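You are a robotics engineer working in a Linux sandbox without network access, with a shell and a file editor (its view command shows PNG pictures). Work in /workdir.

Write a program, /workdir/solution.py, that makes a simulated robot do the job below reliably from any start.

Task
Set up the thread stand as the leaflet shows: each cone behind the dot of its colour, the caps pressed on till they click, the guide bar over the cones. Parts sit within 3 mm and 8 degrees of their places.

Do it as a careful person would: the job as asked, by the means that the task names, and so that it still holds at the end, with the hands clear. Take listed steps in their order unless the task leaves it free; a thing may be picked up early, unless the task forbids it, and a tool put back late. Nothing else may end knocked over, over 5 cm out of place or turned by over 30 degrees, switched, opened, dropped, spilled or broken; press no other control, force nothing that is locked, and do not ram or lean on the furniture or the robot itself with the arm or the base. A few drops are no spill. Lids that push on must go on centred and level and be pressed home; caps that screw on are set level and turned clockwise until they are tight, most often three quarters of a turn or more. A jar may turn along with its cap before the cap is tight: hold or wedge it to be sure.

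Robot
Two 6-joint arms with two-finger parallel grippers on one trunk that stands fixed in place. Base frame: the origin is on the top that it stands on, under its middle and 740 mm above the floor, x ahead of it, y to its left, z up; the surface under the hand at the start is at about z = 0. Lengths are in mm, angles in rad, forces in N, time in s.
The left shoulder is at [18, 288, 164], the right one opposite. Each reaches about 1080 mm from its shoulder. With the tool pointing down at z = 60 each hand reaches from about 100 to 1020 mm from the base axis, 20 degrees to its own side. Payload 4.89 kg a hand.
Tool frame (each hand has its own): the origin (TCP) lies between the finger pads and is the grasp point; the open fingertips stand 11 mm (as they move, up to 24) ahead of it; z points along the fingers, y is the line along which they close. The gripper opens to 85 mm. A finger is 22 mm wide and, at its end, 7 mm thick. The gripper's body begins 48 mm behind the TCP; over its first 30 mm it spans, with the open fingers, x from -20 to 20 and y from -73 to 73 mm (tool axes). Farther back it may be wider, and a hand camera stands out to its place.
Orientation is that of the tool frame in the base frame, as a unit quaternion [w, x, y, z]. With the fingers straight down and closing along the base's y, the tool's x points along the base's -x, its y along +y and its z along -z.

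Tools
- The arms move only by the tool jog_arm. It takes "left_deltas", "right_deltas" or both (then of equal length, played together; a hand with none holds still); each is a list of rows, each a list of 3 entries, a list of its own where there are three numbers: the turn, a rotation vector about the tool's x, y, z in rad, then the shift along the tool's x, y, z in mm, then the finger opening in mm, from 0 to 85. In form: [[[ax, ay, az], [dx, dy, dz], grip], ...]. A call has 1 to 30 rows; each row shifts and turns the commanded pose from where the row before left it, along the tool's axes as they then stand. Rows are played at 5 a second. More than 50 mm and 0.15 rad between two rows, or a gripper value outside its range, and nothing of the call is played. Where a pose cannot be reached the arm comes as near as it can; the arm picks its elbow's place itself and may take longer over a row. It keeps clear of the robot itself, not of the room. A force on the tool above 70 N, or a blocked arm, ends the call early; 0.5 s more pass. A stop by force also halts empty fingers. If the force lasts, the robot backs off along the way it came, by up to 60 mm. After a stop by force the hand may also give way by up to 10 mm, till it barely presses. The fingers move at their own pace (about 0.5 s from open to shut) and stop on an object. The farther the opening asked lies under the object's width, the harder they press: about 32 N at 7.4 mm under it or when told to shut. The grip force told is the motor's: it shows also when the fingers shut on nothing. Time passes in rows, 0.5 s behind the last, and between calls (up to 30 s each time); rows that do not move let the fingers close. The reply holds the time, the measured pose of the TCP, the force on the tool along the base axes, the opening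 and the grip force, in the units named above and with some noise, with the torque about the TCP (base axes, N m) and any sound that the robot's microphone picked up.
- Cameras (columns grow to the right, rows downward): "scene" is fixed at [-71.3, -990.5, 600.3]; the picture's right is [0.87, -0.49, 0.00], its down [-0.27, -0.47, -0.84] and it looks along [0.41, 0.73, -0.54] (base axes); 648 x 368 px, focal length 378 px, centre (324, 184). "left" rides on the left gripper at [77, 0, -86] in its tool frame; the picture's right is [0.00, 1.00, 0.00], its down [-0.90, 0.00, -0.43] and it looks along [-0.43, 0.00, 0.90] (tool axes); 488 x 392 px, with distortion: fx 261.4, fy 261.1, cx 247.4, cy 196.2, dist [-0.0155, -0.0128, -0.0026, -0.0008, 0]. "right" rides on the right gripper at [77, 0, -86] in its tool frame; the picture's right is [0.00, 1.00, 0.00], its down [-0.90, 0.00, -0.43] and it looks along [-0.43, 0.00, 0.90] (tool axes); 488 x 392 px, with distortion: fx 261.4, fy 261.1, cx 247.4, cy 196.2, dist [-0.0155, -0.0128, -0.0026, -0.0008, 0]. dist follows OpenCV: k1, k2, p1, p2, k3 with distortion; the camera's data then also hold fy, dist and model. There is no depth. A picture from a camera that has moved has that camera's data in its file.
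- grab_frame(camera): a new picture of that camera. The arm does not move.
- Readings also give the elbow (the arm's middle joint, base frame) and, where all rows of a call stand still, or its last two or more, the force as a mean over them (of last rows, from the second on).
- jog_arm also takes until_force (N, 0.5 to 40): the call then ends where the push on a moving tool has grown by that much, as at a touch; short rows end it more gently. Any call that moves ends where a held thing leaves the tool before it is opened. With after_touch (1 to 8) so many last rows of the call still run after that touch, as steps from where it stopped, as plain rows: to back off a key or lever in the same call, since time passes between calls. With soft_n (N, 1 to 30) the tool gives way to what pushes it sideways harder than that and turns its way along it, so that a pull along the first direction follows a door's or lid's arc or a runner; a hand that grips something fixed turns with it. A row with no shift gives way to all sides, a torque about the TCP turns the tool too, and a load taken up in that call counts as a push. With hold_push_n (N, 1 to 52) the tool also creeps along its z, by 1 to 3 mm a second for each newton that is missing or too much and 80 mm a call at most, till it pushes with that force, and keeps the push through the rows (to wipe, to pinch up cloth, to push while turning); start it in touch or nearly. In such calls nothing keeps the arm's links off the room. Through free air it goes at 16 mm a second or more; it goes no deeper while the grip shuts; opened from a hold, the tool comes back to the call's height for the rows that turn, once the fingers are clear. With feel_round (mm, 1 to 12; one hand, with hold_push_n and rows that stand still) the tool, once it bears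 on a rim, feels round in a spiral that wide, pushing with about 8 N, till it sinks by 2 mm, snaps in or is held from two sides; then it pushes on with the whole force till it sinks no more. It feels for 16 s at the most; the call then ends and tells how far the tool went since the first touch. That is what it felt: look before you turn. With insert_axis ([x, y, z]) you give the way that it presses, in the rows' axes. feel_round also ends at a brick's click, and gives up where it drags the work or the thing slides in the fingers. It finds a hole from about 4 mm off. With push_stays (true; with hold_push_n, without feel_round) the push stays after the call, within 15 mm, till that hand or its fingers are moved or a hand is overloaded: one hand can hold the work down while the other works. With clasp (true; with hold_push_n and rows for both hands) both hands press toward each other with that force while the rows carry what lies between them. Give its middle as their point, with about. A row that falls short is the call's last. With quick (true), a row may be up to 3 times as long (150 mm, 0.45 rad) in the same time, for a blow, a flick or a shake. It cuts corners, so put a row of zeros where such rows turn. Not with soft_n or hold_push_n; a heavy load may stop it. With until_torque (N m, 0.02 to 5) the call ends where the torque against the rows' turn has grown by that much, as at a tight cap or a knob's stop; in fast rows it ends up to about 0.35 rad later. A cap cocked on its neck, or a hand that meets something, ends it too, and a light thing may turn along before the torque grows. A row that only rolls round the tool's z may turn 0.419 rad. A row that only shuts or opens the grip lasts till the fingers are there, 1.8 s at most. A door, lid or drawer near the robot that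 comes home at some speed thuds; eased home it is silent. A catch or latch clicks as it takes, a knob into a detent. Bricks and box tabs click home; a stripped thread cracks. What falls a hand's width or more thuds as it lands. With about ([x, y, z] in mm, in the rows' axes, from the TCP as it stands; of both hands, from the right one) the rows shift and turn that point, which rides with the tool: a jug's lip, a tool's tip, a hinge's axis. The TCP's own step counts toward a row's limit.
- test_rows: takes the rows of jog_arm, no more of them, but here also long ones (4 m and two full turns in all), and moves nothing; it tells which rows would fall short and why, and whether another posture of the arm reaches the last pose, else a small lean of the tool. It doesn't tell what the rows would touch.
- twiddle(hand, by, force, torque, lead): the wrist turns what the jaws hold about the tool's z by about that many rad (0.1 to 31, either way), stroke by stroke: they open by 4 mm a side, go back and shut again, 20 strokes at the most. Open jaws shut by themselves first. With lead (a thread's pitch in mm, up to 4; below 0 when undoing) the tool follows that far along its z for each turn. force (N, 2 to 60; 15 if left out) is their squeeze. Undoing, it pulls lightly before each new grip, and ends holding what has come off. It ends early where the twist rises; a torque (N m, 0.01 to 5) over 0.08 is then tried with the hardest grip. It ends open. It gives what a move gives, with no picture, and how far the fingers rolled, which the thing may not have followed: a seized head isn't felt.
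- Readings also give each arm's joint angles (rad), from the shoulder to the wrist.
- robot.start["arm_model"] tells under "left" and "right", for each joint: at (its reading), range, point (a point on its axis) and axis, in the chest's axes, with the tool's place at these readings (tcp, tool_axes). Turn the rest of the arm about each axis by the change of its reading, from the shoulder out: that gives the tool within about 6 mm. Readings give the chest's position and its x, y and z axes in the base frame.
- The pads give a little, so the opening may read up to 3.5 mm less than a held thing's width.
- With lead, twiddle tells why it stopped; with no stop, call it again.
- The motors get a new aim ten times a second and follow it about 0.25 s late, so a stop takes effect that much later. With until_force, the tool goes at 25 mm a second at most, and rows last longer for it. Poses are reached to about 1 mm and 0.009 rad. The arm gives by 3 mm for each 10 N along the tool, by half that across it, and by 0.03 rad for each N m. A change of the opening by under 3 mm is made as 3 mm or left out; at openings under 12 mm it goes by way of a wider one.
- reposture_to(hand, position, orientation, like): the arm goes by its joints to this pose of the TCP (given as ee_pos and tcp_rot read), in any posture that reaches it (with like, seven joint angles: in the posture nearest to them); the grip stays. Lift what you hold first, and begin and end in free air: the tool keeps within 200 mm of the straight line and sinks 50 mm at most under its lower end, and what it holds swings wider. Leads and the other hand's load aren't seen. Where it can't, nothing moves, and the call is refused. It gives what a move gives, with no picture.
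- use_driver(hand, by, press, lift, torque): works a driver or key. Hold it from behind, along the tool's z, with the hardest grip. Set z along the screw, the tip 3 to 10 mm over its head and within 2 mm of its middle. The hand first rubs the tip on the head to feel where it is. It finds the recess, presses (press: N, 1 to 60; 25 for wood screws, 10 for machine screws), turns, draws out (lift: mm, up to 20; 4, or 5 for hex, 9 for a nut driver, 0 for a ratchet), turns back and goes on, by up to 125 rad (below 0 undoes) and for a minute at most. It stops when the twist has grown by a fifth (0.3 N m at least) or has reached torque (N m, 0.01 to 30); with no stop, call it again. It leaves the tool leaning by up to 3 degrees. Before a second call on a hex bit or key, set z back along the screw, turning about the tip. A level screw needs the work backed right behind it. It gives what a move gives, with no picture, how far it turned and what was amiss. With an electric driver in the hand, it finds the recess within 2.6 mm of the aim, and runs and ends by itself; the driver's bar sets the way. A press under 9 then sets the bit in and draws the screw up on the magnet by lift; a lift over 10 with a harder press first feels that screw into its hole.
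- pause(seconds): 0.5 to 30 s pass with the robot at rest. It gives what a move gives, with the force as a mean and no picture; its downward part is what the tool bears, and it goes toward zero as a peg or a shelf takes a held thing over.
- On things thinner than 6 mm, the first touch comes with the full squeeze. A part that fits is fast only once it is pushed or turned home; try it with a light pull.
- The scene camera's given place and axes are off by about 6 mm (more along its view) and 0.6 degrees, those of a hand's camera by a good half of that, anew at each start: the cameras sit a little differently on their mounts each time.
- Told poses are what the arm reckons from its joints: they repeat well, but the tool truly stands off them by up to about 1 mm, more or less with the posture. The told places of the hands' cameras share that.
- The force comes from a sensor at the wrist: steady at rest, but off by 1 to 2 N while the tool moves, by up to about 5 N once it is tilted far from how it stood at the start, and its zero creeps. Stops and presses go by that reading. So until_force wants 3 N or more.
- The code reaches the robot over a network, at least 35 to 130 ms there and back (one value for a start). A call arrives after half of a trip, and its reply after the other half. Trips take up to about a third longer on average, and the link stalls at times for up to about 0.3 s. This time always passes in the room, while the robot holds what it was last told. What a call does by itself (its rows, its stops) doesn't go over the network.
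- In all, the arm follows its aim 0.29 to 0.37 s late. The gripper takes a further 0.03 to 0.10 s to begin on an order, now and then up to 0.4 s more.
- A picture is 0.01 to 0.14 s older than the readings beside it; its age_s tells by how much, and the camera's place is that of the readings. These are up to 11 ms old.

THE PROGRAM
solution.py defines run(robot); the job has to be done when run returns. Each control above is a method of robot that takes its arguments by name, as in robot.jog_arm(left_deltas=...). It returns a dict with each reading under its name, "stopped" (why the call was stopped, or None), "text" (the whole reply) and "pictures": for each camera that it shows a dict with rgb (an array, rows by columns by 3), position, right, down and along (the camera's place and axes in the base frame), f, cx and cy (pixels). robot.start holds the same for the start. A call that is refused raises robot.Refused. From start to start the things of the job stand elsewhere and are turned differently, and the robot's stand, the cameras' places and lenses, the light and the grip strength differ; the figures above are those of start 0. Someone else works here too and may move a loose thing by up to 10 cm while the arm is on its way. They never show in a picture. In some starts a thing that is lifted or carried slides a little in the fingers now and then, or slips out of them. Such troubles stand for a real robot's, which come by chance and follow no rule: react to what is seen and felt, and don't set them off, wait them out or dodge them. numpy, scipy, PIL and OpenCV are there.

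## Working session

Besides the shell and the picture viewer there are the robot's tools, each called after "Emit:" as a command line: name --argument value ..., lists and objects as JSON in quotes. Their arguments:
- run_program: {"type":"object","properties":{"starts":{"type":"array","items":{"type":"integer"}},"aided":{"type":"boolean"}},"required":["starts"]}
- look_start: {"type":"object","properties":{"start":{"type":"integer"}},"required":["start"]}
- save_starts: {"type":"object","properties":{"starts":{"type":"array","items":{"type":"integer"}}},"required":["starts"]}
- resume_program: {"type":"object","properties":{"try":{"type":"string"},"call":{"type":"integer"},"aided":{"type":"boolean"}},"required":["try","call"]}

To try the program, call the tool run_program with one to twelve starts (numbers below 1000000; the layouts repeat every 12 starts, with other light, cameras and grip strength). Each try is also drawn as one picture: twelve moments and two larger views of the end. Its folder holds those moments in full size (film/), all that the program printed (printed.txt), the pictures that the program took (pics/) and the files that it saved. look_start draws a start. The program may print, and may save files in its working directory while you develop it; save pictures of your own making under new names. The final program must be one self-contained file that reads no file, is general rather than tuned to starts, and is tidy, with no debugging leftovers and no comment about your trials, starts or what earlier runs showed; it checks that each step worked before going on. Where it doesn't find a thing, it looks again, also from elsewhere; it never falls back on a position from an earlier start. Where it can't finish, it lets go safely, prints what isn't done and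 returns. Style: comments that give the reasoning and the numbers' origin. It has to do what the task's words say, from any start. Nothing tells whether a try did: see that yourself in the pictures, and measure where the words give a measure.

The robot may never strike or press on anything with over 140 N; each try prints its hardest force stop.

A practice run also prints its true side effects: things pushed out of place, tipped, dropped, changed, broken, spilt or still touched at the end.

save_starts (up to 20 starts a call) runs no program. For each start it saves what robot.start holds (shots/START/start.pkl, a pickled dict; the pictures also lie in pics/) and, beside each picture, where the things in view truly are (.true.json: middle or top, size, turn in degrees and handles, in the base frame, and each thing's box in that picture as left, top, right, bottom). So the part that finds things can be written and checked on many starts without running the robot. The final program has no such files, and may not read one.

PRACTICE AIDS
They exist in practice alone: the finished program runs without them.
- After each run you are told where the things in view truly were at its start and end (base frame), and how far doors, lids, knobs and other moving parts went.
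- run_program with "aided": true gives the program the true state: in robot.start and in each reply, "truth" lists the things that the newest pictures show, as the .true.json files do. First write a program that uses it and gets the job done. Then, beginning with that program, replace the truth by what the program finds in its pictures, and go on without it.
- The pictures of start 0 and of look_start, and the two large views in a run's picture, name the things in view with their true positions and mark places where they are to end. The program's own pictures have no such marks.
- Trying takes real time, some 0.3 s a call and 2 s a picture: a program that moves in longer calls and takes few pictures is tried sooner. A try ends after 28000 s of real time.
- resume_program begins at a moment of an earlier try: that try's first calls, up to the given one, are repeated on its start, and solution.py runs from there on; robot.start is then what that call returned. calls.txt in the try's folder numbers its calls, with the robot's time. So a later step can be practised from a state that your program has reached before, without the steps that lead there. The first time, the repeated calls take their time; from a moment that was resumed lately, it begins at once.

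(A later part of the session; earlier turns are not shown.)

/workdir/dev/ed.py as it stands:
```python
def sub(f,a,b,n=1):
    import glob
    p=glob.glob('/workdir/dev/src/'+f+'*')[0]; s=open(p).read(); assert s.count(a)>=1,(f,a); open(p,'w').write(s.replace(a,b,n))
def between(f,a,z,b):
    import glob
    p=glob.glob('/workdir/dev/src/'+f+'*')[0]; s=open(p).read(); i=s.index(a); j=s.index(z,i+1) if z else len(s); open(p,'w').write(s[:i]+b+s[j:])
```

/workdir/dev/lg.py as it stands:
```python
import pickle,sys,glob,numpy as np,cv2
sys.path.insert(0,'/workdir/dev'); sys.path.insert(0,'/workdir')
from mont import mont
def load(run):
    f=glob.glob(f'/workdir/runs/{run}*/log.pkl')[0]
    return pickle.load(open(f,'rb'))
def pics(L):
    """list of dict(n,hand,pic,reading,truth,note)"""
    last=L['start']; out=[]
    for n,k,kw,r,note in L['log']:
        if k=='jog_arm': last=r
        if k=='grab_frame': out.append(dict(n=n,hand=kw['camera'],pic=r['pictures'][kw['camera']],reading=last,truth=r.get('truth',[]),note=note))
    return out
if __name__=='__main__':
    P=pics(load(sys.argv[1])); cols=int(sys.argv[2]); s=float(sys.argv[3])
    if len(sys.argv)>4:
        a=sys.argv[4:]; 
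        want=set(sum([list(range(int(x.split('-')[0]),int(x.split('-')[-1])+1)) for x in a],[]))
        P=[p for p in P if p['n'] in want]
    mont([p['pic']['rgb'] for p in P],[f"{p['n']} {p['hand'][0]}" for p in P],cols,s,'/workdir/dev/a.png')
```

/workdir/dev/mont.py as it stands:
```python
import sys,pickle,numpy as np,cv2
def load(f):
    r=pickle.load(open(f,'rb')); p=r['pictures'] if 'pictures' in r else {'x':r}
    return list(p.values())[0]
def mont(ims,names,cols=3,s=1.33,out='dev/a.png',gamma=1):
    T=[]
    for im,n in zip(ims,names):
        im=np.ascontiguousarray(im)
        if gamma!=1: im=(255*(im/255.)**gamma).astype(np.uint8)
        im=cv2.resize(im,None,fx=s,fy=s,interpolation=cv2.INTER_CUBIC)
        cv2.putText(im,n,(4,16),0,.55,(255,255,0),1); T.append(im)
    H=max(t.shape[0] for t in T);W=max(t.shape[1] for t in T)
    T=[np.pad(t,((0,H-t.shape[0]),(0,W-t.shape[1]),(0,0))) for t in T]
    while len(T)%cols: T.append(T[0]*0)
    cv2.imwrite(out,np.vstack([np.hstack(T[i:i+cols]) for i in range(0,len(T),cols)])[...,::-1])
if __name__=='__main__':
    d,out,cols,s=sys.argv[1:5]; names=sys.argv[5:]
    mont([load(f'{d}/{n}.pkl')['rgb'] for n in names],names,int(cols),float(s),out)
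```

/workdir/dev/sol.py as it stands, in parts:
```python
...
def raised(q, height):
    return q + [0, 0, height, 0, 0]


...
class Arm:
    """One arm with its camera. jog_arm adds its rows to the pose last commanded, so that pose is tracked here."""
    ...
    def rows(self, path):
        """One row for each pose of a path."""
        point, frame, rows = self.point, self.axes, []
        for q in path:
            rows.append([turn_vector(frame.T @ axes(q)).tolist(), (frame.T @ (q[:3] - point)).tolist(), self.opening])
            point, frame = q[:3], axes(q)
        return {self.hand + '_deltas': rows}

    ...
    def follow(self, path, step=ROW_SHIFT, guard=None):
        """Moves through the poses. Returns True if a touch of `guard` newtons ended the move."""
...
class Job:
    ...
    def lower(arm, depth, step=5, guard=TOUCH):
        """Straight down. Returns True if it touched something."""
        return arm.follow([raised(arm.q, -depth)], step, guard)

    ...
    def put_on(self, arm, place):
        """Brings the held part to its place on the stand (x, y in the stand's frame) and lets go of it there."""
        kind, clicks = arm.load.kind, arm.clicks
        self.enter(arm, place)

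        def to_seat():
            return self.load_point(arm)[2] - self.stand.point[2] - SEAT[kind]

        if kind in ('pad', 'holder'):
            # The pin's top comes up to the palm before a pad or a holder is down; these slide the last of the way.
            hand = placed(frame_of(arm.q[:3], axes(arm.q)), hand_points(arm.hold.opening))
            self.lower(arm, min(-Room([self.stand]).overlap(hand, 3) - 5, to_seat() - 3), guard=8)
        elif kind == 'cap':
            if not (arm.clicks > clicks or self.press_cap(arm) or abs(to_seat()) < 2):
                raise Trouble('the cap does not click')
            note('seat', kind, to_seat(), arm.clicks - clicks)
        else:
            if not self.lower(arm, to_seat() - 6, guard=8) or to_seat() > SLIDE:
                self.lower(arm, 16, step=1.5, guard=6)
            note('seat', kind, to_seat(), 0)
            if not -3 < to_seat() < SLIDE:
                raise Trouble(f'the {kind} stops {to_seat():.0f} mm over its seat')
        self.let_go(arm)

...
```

```bash
cd /workdir/dev; python3 tr.py 024_start49 119 138 -v | cut -c1-200; python3 - <<'EOF'
import sys; sys.path.insert(0,'/workdir/dev')
from lg import *
L=load('024_start49')
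for n,k,kw,r,notes in L['log']:
    if n in (122,133,134): print(n,r['text'][:900] if k=='jog_arm' else k)
EOF
python3 lg.py 024_start49 3 1 120-138 195
```

```text
119   # locate pad [254.3 483.0 0.0 lean 0.0 0.0] 0.94
119 t204 l 1 g 64 [255.  482.3  80.9] w 64.2 gf 0.1 F [0.3 0.  0.4] 
120 t207 l 12 g 64 [255.4 482.8  25.8] w 64.2 gf 0.1 F [ 0.1 -0.7  0.3] 
121 pic
122   # locate pad [253.7 483.1 -0.0 lean 0.0 0.0] 0.89
122 t209 l 3 g 46.0 [255.5 482.8  25.2] w 47.1 gf 2.6 F [ 0.2 -0.7  0.5] stopped in row 3 (left hand): the held thing left the tool; the comman
123 t210 l 3 g 46.0 [255.6 482.9  25.3] w 46.7 gf 3.0 F [ 0.1 -0.9  0.5] 
124 t212 l 5 g 46.0 [255.3 482.4  65.1] w 46.7 gf 1.8 F [ 0.  -0.6 -1.1] 
126 t217 l 20 g 46.0 [348.7  57.2 208.5] w 46.7 gf 3.0 F [0.  0.  0.4] 
127 pic
128   # load pad [345.9 58.4 183.3 lean -0.0 -0.2] [0.935, 0.999, 0.151, 0.0] 0.84
128 t218 l 1 g 46.0 [349.   56.4 203.9] w 46.7 gf 2.7 F [-0.1 -0.8  0.4] 
129 t220 l 2 g 46.0 [349.7  56.5 186.8] w 46.7 gf 2.9 F [ 0.  -0.6  0.3] 
130 t221 l 1 g 46.0 [349.4  55.3 178.4] w 46.7 gf 2.4 F [ 0.5 -0.6  0.4] 
131 t223 l 8 g 46.0 [349.8  56.4 168.2] w 46.7 gf 1.9 F [-0.4  1.   0.7] 
132 pic
133   # load pad [347.4 57.5 143.0 lean 0.1 -0.1] [-0.486, -0.028, -0.066, -0.001] 0.86
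133 t227 l 13 g 46.0 [350.1  55.4 120. ] w 46.0 gf 0.1 F [ 0.7 -0.6  0.5] stopped in row 13 (left hand): the force on the tool changed by as muc
134 t228 l 3 g 64.0 [349.5  55.9 120.5] w 63.8 gf 0.1 F [ 1.  -0.5  0.7] 
136 t231 l 8 g 64.0 [295.7  59.5 220.2] w 63.8 gf 0.1 F [ 0.6 -0.6 -0.1]  heard: thud
137 pic
138   # check pad [346.7 57.4 18.5 lean 0.0 0.0] 0.09
138   # trouble pad the pad does not show in its place
122 t: 208.8
left_ee_pos: [255.5, 482.8, 25.2]
left_tcp_rot: [-0.15, -0.001, 0.989, 0.001]
left_contact_force: [0.2, -0.7, 0.5]
left_mean force: [0.27, -0.71, 0.92]
left_moment: [0.11, -0.01, 0.02]
left_width: 47.1
left_gripper_force: 2.6
left_joint angles: [-0.74, -0.281, 0.0, 2.698, 2.196, 1.773, -0.716]
left_elbow: [-22.0, 335.0, 572.0]
right_ee_pos: [420.3, -519.8, 431.0]
right_tcp_rot: [-0.003, 0.002, 1.0, -0.001]
right_contact_force: [0.2, 0.7, -0.1]
right_mean force: [0.15, 0.72, 0.04]
right_moment: [-0.11, 0.01, 0.0]
right_width: 85.1
right_gripper_force: 0.1
right_joint angles: [-0.634, -0.304, 0.0, 1.606, 1.297, 1.576, -0.63]
right_elbow: [-38.0, -339.1, 569.9]
left joints allow a turn about the tool's z of: [2.269, -3.665]
chest position: [-0.2, -0.1, 164.0]
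chest axes: [[1.0, 0.0, 0.0], [0.0, 1.0, 0.0], [0.0, 0.0, 1.0]]
stopped in row 3 (left hand): the held thing left the tool; 
133 t: 226.6
left_ee_pos: [350.1, 55.4, 120.0]
left_tcp_rot: [-0.151, 0.015, 0.988, 0.003]
left_contact_force: [0.7, -0.6, 0.5]
left_moment: [0.1, 0.04, 0.02]
left_width: 46.0
left_gripper_force: 0.1
left_joint angles: [0.529, 0.161, 0.0, 1.963, 1.854, 1.428, 0.48]
left_elbow: [115.2, 380.1, 583.9]
right_ee_pos: [420.3, -519.8, 431.0]
right_tcp_rot: [-0.003, 0.002, 1.0, -0.001]
right_contact_force: [0.1, 0.6, -0.2]
right_moment: [-0.08, 0.0, -0.01]
right_width: 85.1
right_gripper_force: 0.1
right_joint angles: [-0.634, -0.304, 0.0, 1.606, 1.297, 1.576, -0.63]
right_elbow: [-38.0, -339.1, 569.9]
left joints allow a turn about the tool's z of: [3.491, -2.443]
chest position: [-0.2, -0.1, 164.0]
chest axes: [[1.0, 0.0, 0.0], [0.0, 1.0, 0.0], [0.0, 0.0, 1.0]]
stopped in row 13 (left hand): the force on the tool changed by as much as was asked; the commanded pose now lies on the row's line, as fa
134 t: 228.2
left_ee_pos: [349.5, 55.9, 120.5]
left_tcp_rot: [-0.151, 0.015, 0.988, 0.003]
left_contact_force: [1.0, -0.5, 0.7]
left_mean force: [1.07, -0.69, 0.99]
left_moment: [0.09, 0.07, 0.02]
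left_width: 63.8
left_gripper_force: 0.1
left_joint angles: [0.529, 0.159, 0.0, 1.963, 1.854, 1.428, 0.48]
left_elbow: [113.8, 380.0, 584.1]
right_ee_pos: [420.3, -519.8, 431.0]
right_tcp_rot: [-0.003, 0.002, 1.0, -0.001]
right_contact_force: [0.1, 0.5, 0.0]
right_mean force: [0.12, 0.71, 0.06]
right_moment: [-0.07, 0.01, -0.01]
right_width: 85.1
right_gripper_force: 0.1
right_joint angles: [-0.634, -0.304, 0.0, 1.606, 1.297, 1.576, -0.63]
right_elbow: [-38.0, -339.1, 569.9]
left joints allow a turn about the tool's z of: [3.491, -2.443]
chest position: [-0.2, -0.1, 164.0]
chest axes: [[1.0, 0.0, 0.0], [0.0, 1.0, 0.0], [0.0, 0.0, 1.0]]
```

View /workdir/dev/a.png

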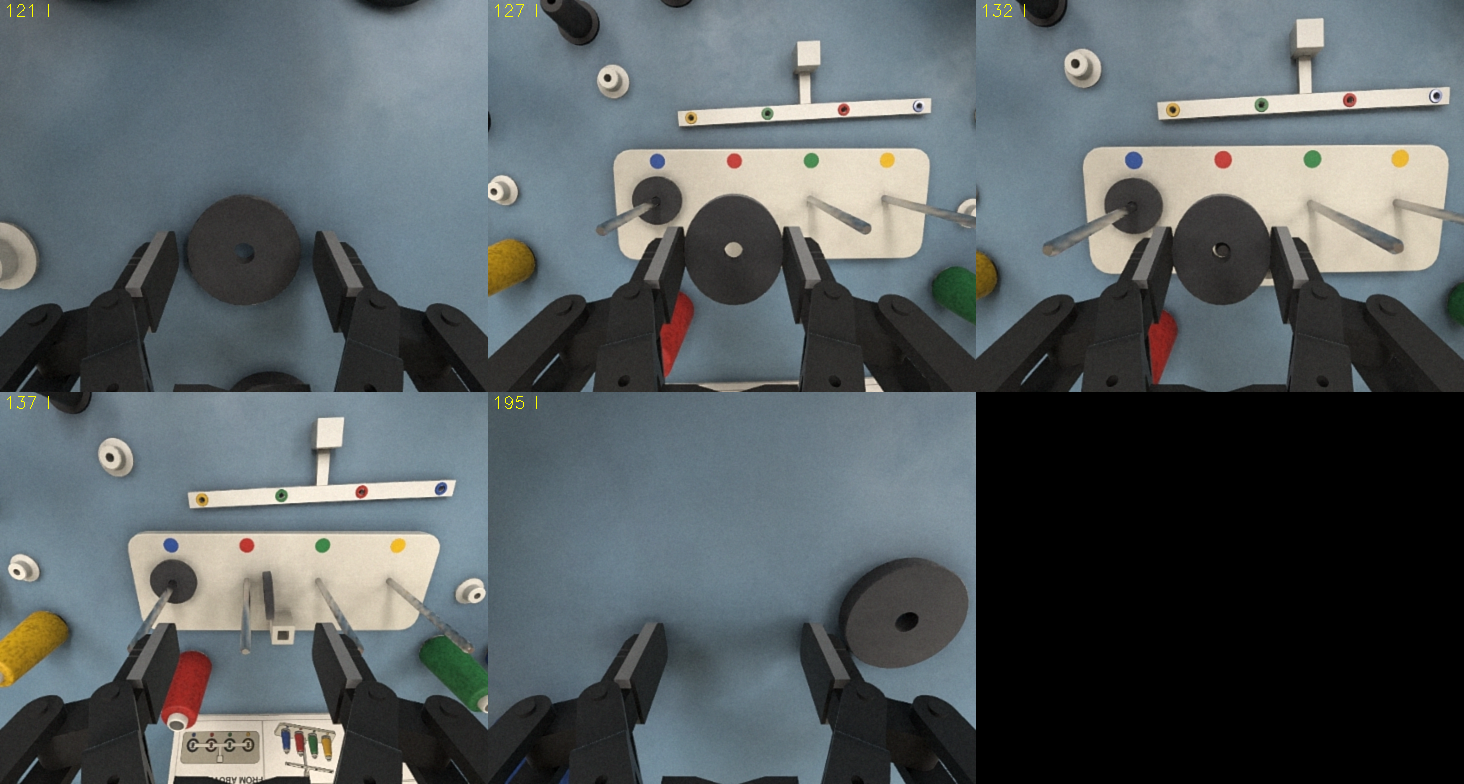

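```bash
cd /workdir/dev; python3 - <<'EOF'
import sys; sys.path.insert(0,'/workdir/dev')
from lg import *
L=load('024_start49')
for n,k,kw,r,notes in L['log']:
    if n in (131,133): print(n,{k:(np.round(v[0][0],4).tolist(),np.round(v[0][1],2).tolist(),v[0][2],len(v)) if isinstance(v,list) else v for k,v in kw.items()})
EOF
sed -n 128,136p ../runs/024_start49/calls.txt | cut -c1-150
cat > x3.py <<'EOF'

def run(robot):
    arm = Arm(robot, 'left'); arm.opening = 46.0
    for i in range(12):
        arm.follow([raised(arm.q, -4)], 5, 8)
        r = arm.reply
        T = robot.grab_frame(camera='left')['truth']
        u = min((u for u in T if u['name'] == 'felt pad'), key=lambda u: np.linalg.norm(np.subtract(u['centre'], r['left_ee_pos'])))
        print(r['left_ee_pos'], r['left_width'], r['left_gripper_force'], r['left_contact_force'], u['centre'], u['tilt'], (r['stopped'] or '')[:50])
EOF
./build.sh dev/x3.py
```

```text
131 {'left_deltas': ([0.0003, -0.0, 0.0001], [-0.41, -0.0, 1.31], 46.0, 8), 'until_force': 4.0}
133 {'left_deltas': ([0.0004, -0.0, 0.0001], [-1.45, -0.0, 4.63], 46.0, 13), 'until_force': 8}
128 218.2 s jog_arm
129 219.7 s jog_arm
130 220.8 s jog_arm
131 223.2 s jog_arm
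132 223.3 s grab_frame
133 226.6 s jog_arm
134 228.2 s jog_arm
135 228.3 s test_rows
136 230.7 s jog_arm
```

Emit:
resume_program --try "024_start49" --call 131 --aided true

```text
start 49: the program ran to its end; ended at 237 s after 24 calls; force stops 0; side effects: ts pad0 is still touched; picture: runs/025_start49/film.png
truly, at the start (base frame, mm): thread stand base middle [356.0, 100.0, 74.0], turned -91.0 degrees; felt pad middle [253.0, 482.0, 5.0], turned -179.0 degrees; cone holder middle [306.0, -405.0, 24.0], turned 149.0 degrees; yellow thread cone middle [418.0, -219.0, 53.0], turned -114.0 degrees; felt pad middle [351.0, 496.0, 5.0], turned 3.0 degrees; cone holder middle [113.0, 1.0, 24.0], turned -65.0 degrees; green thread cone middle [469.0, 330.0, 53.0], turned -4.0 degrees; felt pad middle [511.0, 243.0, 5.0], turned -28.0 degrees; cone holder middle [246.0, -249.0, 24.0], turned -95.0 degrees; red thread cone middle [487.0, -25.0, 53.0], turned -170.0 degrees; cone holder middle [148.0, -109.0, 24.0], turned -95.0 degrees; blue thread cone middle [478.0, 434.0, 53.0], turned -143.0 degrees; square mast middle [355.0, -318.0, 111.0], turned -99.0 degrees; thread guide bar middle [222.0, 139.0, 13.0], turned 91.0 degrees; spool cap middle [258.0, 359.0, 8.0], turned -124.0 degrees; spool cap middle [331.0, -221.0, 8.0], turned -125.0 degrees
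truly, at the end (base frame, mm): thread stand base middle [356.0, 100.0, 74.0], turned -91.0 degrees; felt pad middle [347.0, 63.0, 146.0], turned -180.0 degrees; cone holder middle [306.0, -405.0, 24.0], turned 149.0 degrees; yellow thread cone middle [418.0, -219.0, 53.0], turned -114.0 degrees; felt pad middle [351.0, 496.0, 5.0], turned 3.0 degrees; green thread cone middle [469.0, 330.0, 53.0], turned -4.0 degrees; felt pad middle [345.0, -28.0, 23.0], turned -17.0 degrees; cone holder middle [246.0, -249.0, 24.0], turned -95.0 degrees; red thread cone middle [487.0, -25.0, 53.0], turned -170.0 degrees; cone holder middle [148.0, -109.0, 24.0], turned -95.0 degrees; square mast middle [355.0, -318.0, 111.0], turned -99.0 degrees; thread guide bar middle [222.0, 139.0, 13.0], turned 91.0 degrees; spool cap middle [331.0, -221.0, 8.0], turned -125.0 degrees; spool cap middle [376.0, 346.0, 8.0], turned -89.0 degrees; spool cap middle [212.0, -75.0, 8.0], turned -57.0 degrees; leaflet middle [694.0, 144.0, 133.0], turned -90.0 degrees
[349.6, 56.4, 164.1] 46.4 2.7 [0.3, 3.6, 1.4] [347.0, 57.0, 147.0] 10 
[348.7, 56.6, 159.3] 46.4 1.7 [0.2, 2.5, 0.1] [347.0, 59.0, 148.0] 25 
[349.0, 56.1, 155.7] 46.4 1.2 [0.2, 2.3, -0.5] [347.0, 59.0, 149.0] 37 
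[349.1, 55.6, 151.5] 46.0 0.4 [0.2, 0.3, 0.1] [347.0, 61.0, 150.0] 51 
[349.3, 55.7, 147.5] 46.0 0.6 [0.4, -0.6, 0.2] [347.0, 62.0, 149.0] 61 
[349.2, 55.7, 143.4] 46.0 0.1 [0.3, -1.0, 0.4] [347.0, 63.0, 146.0] 64 
[349.4, 56.0, 139.5] 46.0 0.0 [-0.2, -0.5, 0.1] [347.0, 63.0, 146.0] 64 
[349.4, 55.6, 136.1] 46.0 0.2 [0.0, -0.6, 0.6] [347.0, 63.0, 146.0] 64 
[349.4, 55.8, 131.5] 46.0 0.0 [0.4, -0.5, 0.6] [347.0, 63.0, 146.0] 64 
[349.4, 55.5, 127.5] 46.0 0.1 [0.4, -0.5, 0.3] [347.0, 63.0, 146.0] 64 
[349.5, 55.9, 123.6] 46.0 0.0 [0.1, -0.5, 0.5] [347.0, 63.0, 146.0] 64 
[350.0, 55.6, 120.7] 46.0 0.0 [1.4, -0.7, 3.0] [347.0, 63.0, 146.0] 64 
cpu 0
```

```bash
cd /workdir/dev; cat > /tmp/e.py <<'EOF'
import sys; sys.path.insert(0,'/workdir/dev')
from ed import *
sub('60',"""        if kind in ('pad', 'holder'):
            # The pin's top comes up to the palm before a pad or a holder is down; these slide the last of the way.
""","""        # A pad slides down by itself. Held so lightly, it would tip off if hand and pin came a millimetre out of line.
        if kind == 'holder':
            # The pin's top comes up to the palm before a holder is down; it slides the last of the way.
""")
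sub('60',"""        else:
            if not self.lower(arm, to_seat() - 6""","""        elif kind != 'pad':
            if not self.lower(arm, to_seat() - 6""")
EOF
python3 /tmp/e.py; ./build.sh; python3 tr.py 024_start51 60 200 | grep -v "locate\|check" | cut -c1-170 | head -30
```

```text
79 t99 l 11 g 46.0 [439.  -45.1 212.1] w 45.2 gf 0.1 F [-0.7  0.5 -0.3] stopped in row 8 (left hand): the held thing left the tool; the comman heard: thud
82   # trouble pad the pad slipped out of the fingers
122   # strays pad [[484.993, 28.119], [507.818, -655.182], [449.681, -668.511], [438.679, -45.241]]
131   # fallen pad [487.9 27.0 -0.0 lean 0.0 0.0] -0.00 0.82 [484.993, 28.119]
143   # load pad [385.8 -107.4 184.0 lean 0.3 0.2] [-0.71, 0.136, 0.395, 0.007] 0.83
148   # load pad [384.6 -106.5 142.4 lean -0.1 -0.1] [0.179, 0.149, -0.031, 0.003] 0.82
173   # load pad [381.4 -22.8 183.0 lean 0.1 -0.1] [-0.089, -0.395, 0.616, 0.003] 0.82
178   # load pad [382.5 -22.2 141.3 lean 0.2 0.0] [-0.022, 0.302, 0.23, 0.001] 0.87
195   # load pad [380.6 63.3 183.6 lean 0.5 -0.1] [-0.25, -0.283, 0.243, 0.007] 0.87
200   # load pad [380.9 62.8 141.5 lean 0.3 0.2] [-0.134, -0.115, -0.07, 0.005] 0.90
```

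Emit:
run_program --starts '[52,53,54,55,56,57,58,59]' --aided false

```text
start 52: the program ran to its end; ended at 788 s after 667 calls; force stops 0; side effects: none; picture: runs/026_start52/film.png
truly, at the start (base frame, mm): thread stand base middle [379.0, -84.0, 74.0], turned -85.0 degrees; felt pad middle [402.0, 323.0, 5.0], turned 38.0 degrees; cone holder middle [102.0, -134.0, 24.0], turned 2.0 degrees; yellow thread cone middle [505.0, -403.0, 53.0], turned -96.0 degrees; felt pad middle [219.0, 363.0, 5.0], turned 121.0 degrees; cone holder middle [305.0, -543.0, 24.0], turned 90.0 degrees; green thread cone middle [431.0, 144.0, 53.0], turned -91.0 degrees; felt pad middle [130.0, -16.0, 5.0], turned 55.0 degrees; cone holder middle [219.0, -437.0, 24.0], turned -153.0 degrees; red thread cone middle [402.0, -352.0, 53.0], turned -87.0 degrees; felt pad middle [195.0, 128.0, 5.0], turned -126.0 degrees; cone holder middle [149.0, -223.0, 24.0], turned -60.0 degrees; blue thread cone middle [453.0, 227.0, 53.0], turned -117.0 degrees; square mast middle [549.0, -515.0, 111.0], turned -59.0 degrees; thread guide bar middle [245.0, -100.0, 13.0], turned -90.0 degrees; spool cap middle [323.0, 206.0, 8.0], turned -91.0 degrees
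truly, at the end (base frame, mm): thread stand base middle [379.0, -84.0, 74.0], turned -85.0 degrees; felt pad middle [368.0, -43.0, 22.0], turned 51.0 degrees; yellow thread cone middle [361.0, 41.0, 83.0], turned -76.0 degrees; felt pad middle [360.0, 43.0, 22.0], turned 138.0 degrees; green thread cone middle [367.0, -44.0, 83.0], turned -71.0 degrees; felt pad middle [382.0, -212.0, 22.0], turned 18.0 degrees; red thread cone middle [375.0, -127.0, 83.0], turned -83.0 degrees; felt pad middle [375.0, -127.0, 22.0], turned 177.0 degrees; cone holder middle [381.0, -212.0, 50.0], turned -59.0 degrees; blue thread cone middle [382.0, -213.0, 83.0], turned -158.0 degrees; square mast middle [424.0, -80.0, 123.0], turned 5.0 degrees; thread guide bar middle [396.0, -83.0, 220.0], turned -85.0 degrees; spool cap middle [368.0, -42.0, 145.0], turned -67.0 degrees; spool cap middle [361.0, 42.0, 145.0], turned -95.0 degrees; spool cap middle [375.0, -127.0, 145.0], turned -70.0 degrees; spool cap middle [381.0, -212.0, 145.0], turned -127.0 degrees
Trying again: the pad slipped out of the fingers.
The thread stand is set up.
cpu 41

start 53: the program ran to its end; ended at 759 s after 527 calls; force stops 0; side effects: none; picture: runs/026_start53/film.png
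truly, at the start (base frame, mm): thread stand base middle [420.0, 6.0, 74.0], turned -83.0 degrees; felt pad middle [122.0, 147.0, 5.0], turned 133.0 degrees; cone holder middle [244.0, -234.0, 24.0], turned 10.0 degrees; yellow thread cone middle [414.0, -315.0, 53.0], turned -95.0 degrees; felt pad middle [209.0, 428.0, 5.0], turned -164.0 degrees; cone holder middle [568.0, -337.0, 24.0], turned 134.0 degrees; green thread cone middle [518.0, 266.0, 53.0], turned -72.0 degrees; felt pad middle [122.0, 3.0, 5.0], turned -97.0 degrees; red thread cone middle [493.0, -226.0, 53.0], turned -10.0 degrees; felt pad middle [362.0, 475.0, 5.0], turned -15.0 degrees; cone holder middle [182.0, -352.0, 24.0], turned -81.0 degrees; blue thread cone middle [426.0, 304.0, 53.0], turned -54.0 degrees; square mast middle [452.0, -405.0, 111.0], turned -106.0 degrees; thread guide bar middle [256.0, 26.0, 13.0], turned -90.0 degrees; spool cap middle [328.0, 365.0, 8.0], turned -77.0 degrees; spool cap middle [339.0, -348.0, 8.0], turned 43.0 degrees
truly, at the end (base frame, mm): thread stand base middle [420.0, 6.0, 74.0], turned -83.0 degrees; felt pad middle [417.0, -37.0, 22.0], turned -176.0 degrees; cone holder middle [428.0, -122.0, 50.0], turned 8.0 degrees; yellow thread cone middle [397.0, 131.0, 83.0], turned -88.0 degrees; felt pad middle [407.0, 47.0, 22.0], turned -158.0 degrees; green thread cone middle [407.0, 48.0, 83.0], turned -65.0 degrees; felt pad middle [428.0, -121.0, 22.0], turned -130.0 degrees; red thread cone middle [417.0, -37.0, 83.0], turned -3.0 degrees; felt pad middle [396.0, 132.0, 22.0], turned -40.0 degrees; blue thread cone middle [427.0, -122.0, 83.0], turned -47.0 degrees; square mast middle [464.0, 11.0, 123.0], turned -83.0 degrees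; thread guide bar middle [436.0, 7.0, 220.0], turned -83.0 degrees; spool cap middle [407.0, 47.0, 145.0], turned -85.0 degrees; spool cap middle [396.0, 132.0, 145.0], turned 67.0 degrees; spool cap middle [417.0, -37.0, 145.0], turned -89.0 degrees; spool cap middle [428.0, -122.0, 145.0], turned -112.0 degrees
The thread stand is set up.
cpu 50

start 54: the program ran to its end; ended at 590 s after 448 calls; force stops 0; side effects: none; picture: runs/026_start54/film.png
truly, at the start (base frame, mm): thread stand base middle [330.0, -50.0, 74.0], turned -90.0 degrees; felt pad middle [26.0, 265.0, 5.0], turned -137.0 degrees; cone holder middle [210.0, -323.0, 24.0], turned 38.0 degrees; yellow thread cone middle [493.0, -356.0, 53.0], turned -93.0 degrees; felt pad middle [493.0, 270.0, 5.0], turned -90.0 degrees; cone holder middle [439.0, -78.0, 24.0], turned -1.0 degrees; green thread cone middle [474.0, 65.0, 53.0], turned 0.0 degrees; felt pad middle [128.0, 210.0, 5.0], turned 166.0 degrees; red thread cone middle [390.0, -315.0, 53.0], turned -105.0 degrees; felt pad middle [193.0, 332.0, 5.0], turned 30.0 degrees; cone holder middle [218.0, -469.0, 24.0], turned 24.0 degrees; blue thread cone middle [367.0, 276.0, 53.0], turned -96.0 degrees; square mast middle [370.0, -471.0, 111.0], turned -101.0 degrees; thread guide bar middle [160.0, -34.0, 13.0], turned -91.0 degrees; spool cap middle [286.0, 271.0, 8.0], turned -107.0 degrees; spool cap middle [288.0, -358.0, 8.0], turned -106.0 degrees
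truly, at the end (base frame, mm): thread stand base middle [330.0, -50.0, 74.0], turned -90.0 degrees; felt pad middle [323.0, 77.0, 23.0], turned -65.0 degrees; cone holder middle [463.0, -212.0, 17.0], turned 45.0 degrees; yellow thread cone middle [493.0, -356.0, 53.0], turned -93.0 degrees; felt pad middle [321.0, -93.0, 23.0], turned -90.0 degrees; cone holder middle [322.0, -177.0, 51.0], turned -16.0 degrees; green thread cone middle [474.0, 65.0, 53.0], turned 0.0 degrees; felt pad middle [322.0, -177.0, 23.0], turned 165.0 degrees; cone holder middle [120.0, -255.0, 24.0], turned 85.0 degrees; red thread cone middle [390.0, -315.0, 53.0], turned -105.0 degrees; felt pad middle [322.0, -7.0, 23.0], turned 28.0 degrees; cone holder middle [218.0, -469.0, 24.0], turned 24.0 degrees; blue thread cone middle [367.0, 276.0, 53.0], turned -96.0 degrees; square mast middle [370.0, -471.0, 111.0], turned -101.0 degrees; thread guide bar middle [160.0, -34.0, 13.0], turned -91.0 degrees; spool cap middle [286.0, 271.0, 8.0], turned -107.0 degrees
Trying again: the holder slipped out of the fingers.
Trying again: the holder had fallen and is stood up first.
Trying again: the holder had fallen and is stood up first.
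Trying again: the holder had fallen and is stood up first.
Trying again: no free place for the holder.
Trying again: no free place for the holder.
Trying again: no free place for the holder.
Trying again: no free place for the holder.
Trying again: no free place for the holder.
Trying again: no free place for the holder.
Not done: the holder could not be fitted. Still to fit: holder, holder, holder, blue, red, green, yellow, cap, cap, cap, cap, mast, bar
cpu 83

start 55: the program ran to its end; ended at 1279 s after 880 calls; force stops 0; side effects: none; picture: runs/026_start55/film.png
truly, at the start (base frame, mm): thread stand base middle [386.0, -96.0, 74.0], turned -93.0 degrees; felt pad middle [343.0, 265.0, 5.0], turned 10.0 degrees; cone holder middle [187.0, -541.0, 24.0], turned -143.0 degrees; yellow thread cone middle [490.0, -423.0, 53.0], turned -92.0 degrees; felt pad middle [426.0, 390.0, 5.0], turned 5.0 degrees; cone holder middle [355.0, -549.0, 24.0], turned 118.0 degrees; green thread cone middle [485.0, 144.0, 53.0], turned -97.0 degrees; cone holder middle [262.0, -351.0, 24.0], turned -131.0 degrees; red thread cone middle [448.0, -325.0, 53.0], turned -85.0 degrees; felt pad middle [265.0, 86.0, 5.0], turned 100.0 degrees; cone holder middle [137.0, -282.0, 24.0], turned -80.0 degrees; blue thread cone middle [506.0, 237.0, 53.0], turned -103.0 degrees; square mast middle [447.0, -522.0, 111.0], turned -92.0 degrees; thread guide bar middle [228.0, -143.0, 13.0], turned -90.0 degrees; spool cap middle [226.0, 188.0, 8.0], turned -112.0 degrees; spool cap middle [335.0, -429.0, 8.0], turned -58.0 degrees
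truly, at the end (base frame, mm): thread stand base middle [386.0, -96.0, 74.0], turned -93.0 degrees; felt pad middle [376.0, -138.0, 22.0], turned 12.0 degrees; yellow thread cone middle [384.0, 32.0, 83.0], turned -80.0 degrees; felt pad middle [385.0, 32.0, 22.0], turned -18.0 degrees; green thread cone middle [381.0, -53.0, 83.0], turned -85.0 degrees; felt pad middle [381.0, -53.0, 22.0], turned -108.0 degrees; cone holder middle [371.0, -223.0, 50.0], turned -136.0 degrees; red thread cone middle [376.0, -138.0, 83.0], turned -88.0 degrees; felt pad middle [370.0, -223.0, 22.0], turned 29.0 degrees; cone holder middle [376.0, -138.0, 50.0], turned -156.0 degrees; blue thread cone middle [371.0, -223.0, 83.0], turned -151.0 degrees; square mast middle [431.0, -98.0, 123.0], turned -93.0 degrees; thread guide bar middle [403.0, -96.0, 220.0], turned -93.0 degrees; spool cap middle [385.0, 32.0, 145.0], turned -101.0 degrees; spool cap middle [376.0, -138.0, 145.0], turned -28.0 degrees; spool cap middle [381.0, -53.0, 145.0], turned -73.0 degrees
Trying again: the pad slipped out of the fingers.
Trying again: the dots are not where they were.
Trying again: the fingers shut to 55.7 mm on the pad.
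The thread stand is set up.
cpu 210

start 56: the program ran to its end; ended at 769 s after 654 calls; force stops 0; side effects: none; picture: runs/026_start56/film.png
truly, at the start (base frame, mm): thread stand base middle [380.0, -100.0, 74.0], turned -90.0 degrees; cone holder middle [246.0, -408.0, 24.0], turned 139.0 degrees; yellow thread cone middle [462.0, -423.0, 53.0], turned -81.0 degrees; felt pad middle [500.0, -32.0, 5.0], turned -152.0 degrees; cone holder middle [410.0, -617.0, 24.0], turned -1.0 degrees; green thread cone middle [495.0, 110.0, 53.0], turned -102.0 degrees; felt pad middle [117.0, -12.0, 5.0], turned -18.0 degrees; cone holder middle [112.0, -174.0, 24.0], turned -90.0 degrees; red thread cone middle [403.0, -327.0, 53.0], turned -93.0 degrees; felt pad middle [44.0, 104.0, 5.0], turned -94.0 degrees; cone holder middle [566.0, -271.0, 24.0], turned 172.0 degrees; blue thread cone middle [498.0, 231.0, 53.0], turned -106.0 degrees; square mast middle [369.0, -535.0, 111.0], turned -90.0 degrees; thread guide bar middle [249.0, -16.0, 13.0], turned -87.0 degrees; spool cap middle [405.0, 189.0, 8.0], turned -59.0 degrees; spool cap middle [259.0, -298.0, 8.0], turned 165.0 degrees
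truly, at the end (base frame, mm): thread stand base middle [380.0, -100.0, 74.0], turned -90.0 degrees; felt pad middle [373.0, 27.0, 22.0], turned 158.0 degrees; yellow thread cone middle [372.0, 27.0, 83.0], turned -66.0 degrees; felt pad middle [371.0, -227.0, 22.0], turned 176.0 degrees; green thread cone middle [372.0, -59.0, 83.0], turned -132.0 degrees; felt pad middle [371.0, -143.0, 22.0], turned -35.0 degrees; red thread cone middle [372.0, -142.0, 83.0], turned -93.0 degrees; felt pad middle [373.0, -57.0, 22.0], turned -15.0 degrees; blue thread cone middle [373.0, -227.0, 83.0], turned -151.0 degrees; square mast middle [425.0, -100.0, 123.0], turned -90.0 degrees; thread guide bar middle [397.0, -100.0, 220.0], turned -90.0 degrees; spool cap middle [372.0, 28.0, 145.0], turned -44.0 degrees; spool cap middle [372.0, -142.0, 145.0], turned 156.0 degrees; spool cap middle [372.0, -57.0, 145.0], turned 32.0 degrees; spool cap middle [372.0, -227.0, 145.0], turned -84.0 degrees; mast holder middle [369.0, -535.0, 18.0], turned -90.0 degrees
Trying again: the bar is not where it was.
The thread stand is set up.
cpu 54

start 57: the program ran to its end; ended at 994 s after 868 calls; force stops 0; side effects: none; picture: runs/026_start57/film.png
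truly, at the start (base frame, mm): thread stand base middle [371.0, -3.0, 74.0], turned -90.0 degrees; felt pad middle [248.0, 295.0, 5.0], turned 1.0 degrees; cone holder middle [524.0, -171.0, 24.0], turned -143.0 degrees; yellow thread cone middle [529.0, -285.0, 53.0], turned -65.0 degrees; felt pad middle [241.0, 372.0, 5.0], turned 172.0 degrees; cone holder middle [216.0, -396.0, 24.0], turned 152.0 degrees; green thread cone middle [446.0, 244.0, 53.0], turned 122.0 degrees; felt pad middle [68.0, 92.0, 5.0], turned 168.0 degrees; cone holder middle [538.0, -405.0, 24.0], turned -124.0 degrees; red thread cone middle [436.0, -236.0, 53.0], turned -79.0 degrees; felt pad middle [245.0, 212.0, 5.0], turned -102.0 degrees; cone holder middle [82.0, -232.0, 24.0], turned 85.0 degrees; blue thread cone middle [438.0, 381.0, 53.0], turned 68.0 degrees; square mast middle [399.0, -469.0, 111.0], turned -75.0 degrees; thread guide bar middle [199.0, -31.0, 13.0], turned -82.0 degrees; spool cap middle [330.0, 332.0, 8.0], turned -123.0 degrees
truly, at the end (base frame, mm): thread stand base middle [371.0, -3.0, 74.0], turned -90.0 degrees; felt pad middle [362.0, 39.0, 22.0], turned 1.0 degrees; cone holder middle [362.0, -130.0, 50.0], turned -157.0 degrees; yellow thread cone middle [362.0, 125.0, 83.0], turned -65.0 degrees; felt pad middle [362.0, 124.0, 22.0], turned 168.0 degrees; green thread cone middle [363.0, 39.0, 83.0], turned 122.0 degrees; felt pad middle [362.0, -45.0, 22.0], turned -78.0 degrees; red thread cone middle [362.0, -46.0, 83.0], turned -90.0 degrees; felt pad middle [362.0, -131.0, 22.0], turned -84.0 degrees; blue thread cone middle [362.0, -131.0, 83.0], turned 47.0 degrees; square mast middle [415.0, -3.0, 123.0], turned -90.0 degrees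; thread guide bar middle [387.0, -3.0, 220.0], turned -90.0 degrees; spool cap middle [363.0, 40.0, 145.0], turned -111.0 degrees; spool cap middle [363.0, 125.0, 145.0], turned -91.0 degrees; spool cap middle [363.0, -45.0, 145.0], turned -49.0 degrees; spool cap middle [362.0, -130.0, 145.0], turned -25.0 degrees
Trying again: the holder slipped out of the fingers.
Trying again: the blue slipped out of the fingers.
Trying again: the red does not sit in the fingers as it did.
Trying again: the red slipped out of the fingers.
The thread stand is set up.
cpu 63

start 58: the program ran to its end; ended at 894 s after 857 calls; force stops 0; side effects: none; picture: runs/026_start58/film.png
truly, at the start (base frame, mm): thread stand base middle [338.0, -37.0, 74.0], turned -98.0 degrees; cone holder middle [206.0, -573.0, 24.0], turned 105.0 degrees; yellow thread cone middle [393.0, -386.0, 53.0], turned -109.0 degrees; felt pad middle [486.0, 289.0, 5.0], turned -118.0 degrees; cone holder middle [176.0, -357.0, 24.0], turned 95.0 degrees; green thread cone middle [485.0, 175.0, 53.0], turned -107.0 degrees; felt pad middle [431.0, 397.0, 5.0], turned -133.0 degrees; cone holder middle [40.0, -101.0, 24.0], turned -123.0 degrees; red thread cone middle [362.0, -288.0, 53.0], turned -107.0 degrees; cone holder middle [497.0, -453.0, 24.0], turned 0.0 degrees; blue thread cone middle [381.0, 274.0, 53.0], turned -65.0 degrees; square mast middle [331.0, -526.0, 111.0], turned -95.0 degrees; thread guide bar middle [174.0, 3.0, 13.0], turned -96.0 degrees; spool cap middle [187.0, -263.0, 8.0], turned -76.0 degrees; spool cap middle [256.0, -329.0, 8.0], turned -77.0 degrees; leaflet middle [603.0, -143.0, 133.0], turned -101.0 degrees
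truly, at the end (base frame, mm): thread stand base middle [338.0, -37.0, 74.0], turned -98.0 degrees; felt pad middle [325.0, -78.0, 22.0], turned 127.0 degrees; yellow thread cone middle [349.0, 89.0, 83.0], turned -102.0 degrees; felt pad middle [312.0, -162.0, 22.0], turned -157.0 degrees; cone holder middle [313.0, -163.0, 50.0], turned 58.0 degrees; green thread cone middle [335.0, 6.0, 83.0], turned -100.0 degrees; felt pad middle [347.0, 91.0, 22.0], turned -154.0 degrees; cone holder middle [325.0, -78.0, 50.0], turned 175.0 degrees; red thread cone middle [324.0, -78.0, 83.0], turned -115.0 degrees; felt pad middle [337.0, 6.0, 22.0], turned 104.0 degrees; blue thread cone middle [312.0, -164.0, 83.0], turned -73.0 degrees; square mast middle [383.0, -43.0, 123.0], turned -98.0 degrees; thread guide bar middle [355.0, -39.0, 220.0], turned -98.0 degrees; spool cap middle [348.0, 90.0, 145.0], turned -104.0 degrees; spool cap middle [313.0, -162.0, 145.0], turned -99.0 degrees; spool cap middle [336.0, 6.0, 145.0], turned -85.0 degrees
Trying again: the pad is not where it was.
The thread stand is set up.
cpu 52

start 59: the program ran to its end; ended at 738 s after 550 calls; force stops 0; side effects: none; picture: runs/026_start59/film.png
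truly, at the start (base frame, mm): thread stand base middle [406.0, -87.0, 74.0], turned -90.0 degrees; felt pad middle [107.0, 263.0, 5.0], turned -26.0 degrees; cone holder middle [534.0, -221.0, 24.0], turned -67.0 degrees; yellow thread cone middle [461.0, -404.0, 53.0], turned -84.0 degrees; felt pad middle [215.0, 320.0, 5.0], turned 106.0 degrees; cone holder middle [275.0, -226.0, 24.0], turned 51.0 degrees; green thread cone middle [444.0, 143.0, 53.0], turned -81.0 degrees; felt pad middle [299.0, 334.0, 5.0], turned 162.0 degrees; cone holder middle [89.0, -160.0, 24.0], turned -128.0 degrees; red thread cone middle [410.0, -319.0, 53.0], turned -99.0 degrees; felt pad middle [519.0, 268.0, 5.0], turned 39.0 degrees; blue thread cone middle [429.0, 233.0, 53.0], turned -92.0 degrees; square mast middle [566.0, -416.0, 111.0], turned -121.0 degrees; thread guide bar middle [235.0, -5.0, 13.0], turned -101.0 degrees; spool cap middle [262.0, 240.0, 8.0], turned -117.0 degrees; spool cap middle [387.0, -408.0, 8.0], turned -91.0 degrees
truly, at the end (base frame, mm): thread stand base middle [406.0, -87.0, 74.0], turned -90.0 degrees; felt pad middle [398.0, 40.0, 22.0], turned 43.0 degrees; cone holder middle [398.0, -130.0, 50.0], turned -73.0 degrees; yellow thread cone middle [397.0, 41.0, 83.0], turned -70.0 degrees; felt pad middle [399.0, -44.0, 22.0], turned 127.0 degrees; cone holder middle [399.0, -214.0, 50.0], turned 36.0 degrees; green thread cone middle [399.0, -45.0, 83.0], turned -66.0 degrees; felt pad middle [398.0, -130.0, 22.0], turned 165.0 degrees; red thread cone middle [398.0, -130.0, 83.0], turned -99.0 degrees; felt pad middle [398.0, -214.0, 22.0], turned 44.0 degrees; blue thread cone middle [398.0, -214.0, 83.0], turned -137.0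 degrees; square mast middle [451.0, -87.0, 123.0], turned -90.0 degrees; thread guide bar middle [422.0, -87.0, 220.0], turned -90.0 degrees; spool cap middle [397.0, 41.0, 145.0], turned -115.0 degrees; spool cap middle [398.0, -129.0, 145.0], turned -75.0 degrees; spool cap middle [398.0, -44.0, 145.0], turned -68.0 degrees
Trying again: the pad slipped out of the fingers.
The thread stand is set up.
cpu 34
```

```bash
cd /workdir/dev; cat > sl.py <<'EOF'
# sl.py RUN... : the calls before each slip
from lg import *
for run in sys.argv[1:]:
    L=load(run); J=[]
    for n,k,kw,r,notes in L['log']:
        for t in notes:
            if t[0]=='trouble' and ('slipped' in t[2] or 'sit in' in t[2]):
                print(run,n,t[2])
                i=max(i for i,j in enumerate(J) if j[4]<j0[0]) if 0 else None
                for j in J[-7:-2] if 'slipped' in t[2] else J[-4:]: print('   ',j)
        if k=='jog_arm':
            h='left' if 'left_deltas' in kw else 'right'; rows=kw[h+'_deltas']
            J.append(f"{n} t{r['t']:.1f} {h[0]} rows {len(rows)} g{rows[-1][2]:.0f} {np.int_(r[h+'_ee_pos']).tolist()} w{r[h+'_width']} gf{r[h+'_gripper_force']} {(r['stopped'] or '')[:17]} {'thud' if 'thud' in r['text'] else ''}")
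EOF
python3 sl.py 024_start51 026_start52 026_start55 026_start59 026_start54 026_start57; grep -n "pad" src_v1/60_job.py | head
```

```text
024_start51 82 the pad slipped out of the fingers
    73 t92.1 l rows 11 g64 [510, 80, 23] w64.4 gf0.0  
    75 t93.9 l rows 3 g46 [510, 80, 23] w46.0 gf2.9  
    76 t95.2 l rows 3 g46 [510, 80, 23] w46.0 gf2.6  
    77 t97.0 l rows 5 g46 [510, 80, 62] w46.0 gf2.2  
    79 t99.3 l rows 11 g46 [439, -45, 212] w45.2 gf0.1 stopped in row 8  thud
026_start52 82 the pad slipped out of the fingers
    74 t98.5 r rows 1 g64 [133, -14, 80] w64.0 gf0.0  
    75 t101.4 r rows 11 g64 [133, -14, 24] w64.0 gf0.0  
    77 t103.2 r rows 3 g46 [133, -14, 24] w47.7 gf3.0 stopped in row 3  
    78 t104.2 r rows 3 g46 [133, -14, 24] w47.7 gf3.0 stopped in row 3  
    79 t105.4 r rows 5 g46 [133, -14, 48] w46.0 gf0.1 stopped in row 4  
026_start55 141 the pad slipped out of the fingers
    133 t280.5 r rows 1 g64 [265, 85, 77] w64.1 gf0.2  
    134 t283.5 r rows 11 g64 [265, 85, 23] w64.1 gf0.1  
    136 t286.3 r rows 3 g46 [265, 85, 22] w48.4 gf7.5 stopped in row 3  
    137 t287.4 r rows 3 g46 [265, 85, 22] w48.4 gf8.1 stopped in row 3  
    138 t289.0 r rows 5 g46 [265, 85, 61] w47.6 gf0.1 stopped in row 5  
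026_start59 128 the pad slipped out of the fingers
    120 t148.6 l rows 1 g64 [217, 320, 81] w64.2 gf0.1  
    121 t151.7 l rows 12 g64 [217, 320, 26] w64.2 gf0.0  
    123 t153.6 l rows 3 g46 [218, 320, 26] w45.2 gf3.9  
    124 t155.0 l rows 3 g46 [218, 320, 26] w45.2 gf3.6  
    125 t156.6 l rows 5 g46 [217, 319, 65] w43.7 gf0.1 stopped in row 5  
026_start54 229 the holder slipped out of the fingers
    220 t237.9 r rows 11 g41 [215, -322, 57] w40.8 gf0.0  
    222 t239.4 r rows 3 g0 [215, -322, 57] w27.9 gf20.6  
    223 t240.7 r rows 3 g0 [215, -322, 57] w27.9 gf21.1  
    224 t242.3 r rows 5 g0 [214, -322, 97] w27.9 gf21.3  
    226 t243.7 r rows 12 g0 [214, -322, 235] w0.0 gf13.4 stopped in row 4  
026_start57 421 the holder slipped out of the fingers
    412 t334.9 r rows 11 g41 [537, -405, 54] w40.9 gf0.1  
    414 t336.6 r rows 3 g0 [537, -405, 54] w27.5 gf21.8  
    415 t338.0 r rows 3 g0 [537, -405, 54] w27.5 gf21.6  
    416 t339.8 r rows 5 g0 [537, -405, 93] w27.5 gf22.1  
    418 t343.4 r rows 22 g0 [513, -85, 242] w0.0 gf13.9 stopped in row 15 thud
026_start57 507 the blue slipped out of the fingers
    499 t461.2 l rows 1 g58 [438, 381, 149] w58.0 gf0.2  
    500 t464.2 l rows 11 g58 [439, 381, 94] w58.0 gf0.1  
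    502 t465.9 l rows 3 g0 [438, 381, 95] w44.5 gf21.7  
    503 t467.3 l rows 3 g0 [438, 381, 95] w44.5 gf22.6  
    504 t469.2 l rows 5 g0 [439, 381, 134] w1.3 gf5.3 stopped in row 5  
026_start57 600 the red does not sit in the fingers as it did
    595 t599.1 r rows 1 g0 [361, -45, 274] w40.3 gf21.6  
    596 t600.6 r rows 2 g0 [363, -45, 255] w40.3 gf21.2  
    597 t601.7 r rows 1 g0 [361, -45, 247] w40.3 gf21.5  
    598 t604.1 r rows 8 g0 [361, -45, 235] w40.3 gf21.8  
026_start57 605 the red slipped out of the fingers
    596 t600.6 r rows 2 g0 [363, -45, 255] w40.3 gf21.2  
    597 t601.7 r rows 1 g0 [361, -45, 247] w40.3 gf21.5  
    598 t604.1 r rows 8 g0 [361, -45, 235] w40.3 gf21.8  
    600 t605.6 r rows 3 g0 [361, -45, 235] w40.3 gf21.8  
    602 t608.5 r rows 11 g0 [523, -171, 165] w0.0 gf18.1 stopped in row 11 thud
16:    # Felt squashes, and its hole with it: at 46 of 54 mm the pad is held with 3 N; from 42 mm on it binds on the pin.
17:    'pad': Handling(64, 46.4, 1.8, PIN_TOP, PLATE_TOP, squeeze=46),
300:        squash = np.diag([1, view.arm.width / 54 if load.kind == 'pad' else 1, 1, 1])
328:                # No touch is no proof: a lightly held pad tips out of the way, and the stand may have been moved.
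348:        if kind in ('pad', 'holder'):
349:            # The pin's top comes up to the palm before a pad or a holder is down; these slide the last of the way.
379:            behind = [p for t in self.things() if t.kind == 'pad' for p in t.pieces()] if kind == 'holder' else []
422:        return ([('pad', pin) for pin in pins] + [('holder', pin) for pin in pins]
```

```bash
cd /workdir/dev; python3 tr.py 026_start54 150 450 | grep -v "pad" | cut -c1-190 | head -50
```

```text
180 t184 l 8 g 46.0 [328.5  76.  172. ] w 47.1 gf 2.1 F [-1.   0.5 -1. ] stopped in row 8 (left hand): the force on the tool changed by as much
188 t193 l 3 g 64.0 [328.5  76.1 167.5] w 63.9 gf 0.2 F [-0.7 -0.7 -0.9]  heard: thud
197   # locate holder [441.6 -78.0 0.0 lean 0.0 0.0] 0.93
200   # locate holder [440.7 -77.4 0.2 lean 0.0 0.0] 0.95
206   # load holder [320.5 -178.5 184.2 lean 0.1 0.3] [0.266, 0.017, -0.188, 0.006] 0.96
211   # load holder [323.0 -177.5 143.3 lean 0.1 0.2] [0.001, 0.19, 0.073, -0.001] 0.94
216   # check holder [323.1 -177.8 28.1 lean 0.0 0.0] 0.62
219   # locate holder [211.1 -323.6 0.0 lean 0.0 0.0] 0.92
222   # locate holder [211.4 -323.3 0.1 lean 0.0 0.0] 0.94
226 t244 r 12 g 0.0 [ 214.9 -322.3  235.6] w 0.0 gf 13.4 F [-0.3 -0.6  0. ] stopped in row 4 (right hand): the held thing left the tool; the comma
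229   # trouble holder the holder slipped out of the fingers
269   # check holder [321.5 -92.9 28.0 lean 0.0 0.0] 0.00
269   # strays holder [[281.473, -470.365], [344.961, -779.929], [484.21, -729.296], [211.149, -323.278]]
280   # fallen holder [283.2 -489.9 22.6 lean -14.7 54.4] 1.76 0.76 [281.473, -470.365]
295   # locate holder [283.2 -489.4 22.6 lean -14.7 54.4] 0.86
298   # locate holder [283.5 -490.3 22.4 lean -16.8 53.8] 0.67
301   # trouble holder the holder had fallen and is stood up first
305 t340 r 11 g 0.0 [ 454.1 -217.6   36.6] w 30.0 gf 20.9 F [-0.6 -1.1  0.9] stopped in row 8 (right hand): the force on the tool changed by as muc
344   # check holder [321.7 -93.3 27.7 lean 0.0 0.0] 0.00
344   # strays holder [[463.823, -219.443], [396.0, 16.0], [485.814, -729.922], [483.773, -217.62]]
355   # fallen holder [484.2 -217.4 23.3 lean -56.0 -0.6] 1.79 0.81 [463.823, -219.443]
358   # locate holder [484.2 -217.4 23.3 lean -56.0 -0.6] 0.82
361   # locate holder [484.9 -217.5 23.0 lean -56.0 -0.0] 0.89
364   # trouble holder the holder had fallen and is stood up first
368 t429 r 11 g 0.0 [ 460.3 -210.6   33.7] w 32.7 gf 20.8 F [ 0.5 -0.8  0.6] stopped in row 7 (right hand): the force on the tool changed by as muc
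407   # check holder [320.9 -92.1 27.6 lean 0.0 0.0] 0.00
407   # strays holder [[465.728, -217.237], [385.393, -435.393], [340.814, -702.884], [479.208, -229.463]]
418   # fallen holder [479.4 -229.2 23.4 lean -39.6 39.4] 1.79 0.80 [465.728, -217.237]
418   # strays bar [[130.328, -107.885], [138.176, -26.038], [14.78, -737.724], [479.208, -229.463]]
430   # fallen bar [147.0 -62.6 60.1 lean -56.0 1.4] -1.36 0.51 [130.328, -107.885]
433   # locate holder [480.0 -229.5 23.4 lean -39.6 39.4] 0.92
436   # locate holder [480.2 -231.1 23.4 lean -39.6 39.4] 0.91
439   # trouble holder the holder had fallen and is stood up first
440   # trouble holder no free place for the holder
441   # trouble holder no free place for the holder
442   # trouble holder no free place for the holder
443   # trouble holder no free place for the holder
444   # trouble holder no free place for the holder
445   # trouble holder no free place for the holder
446 t572 r 15 g 0.0 [ 458.2 -207.6   34.7] w 32.1 gf 20.9 F [ 0.2 -0.6  0.9] stopped in row 10 (right hand): the force on the tool changed by as mu
```

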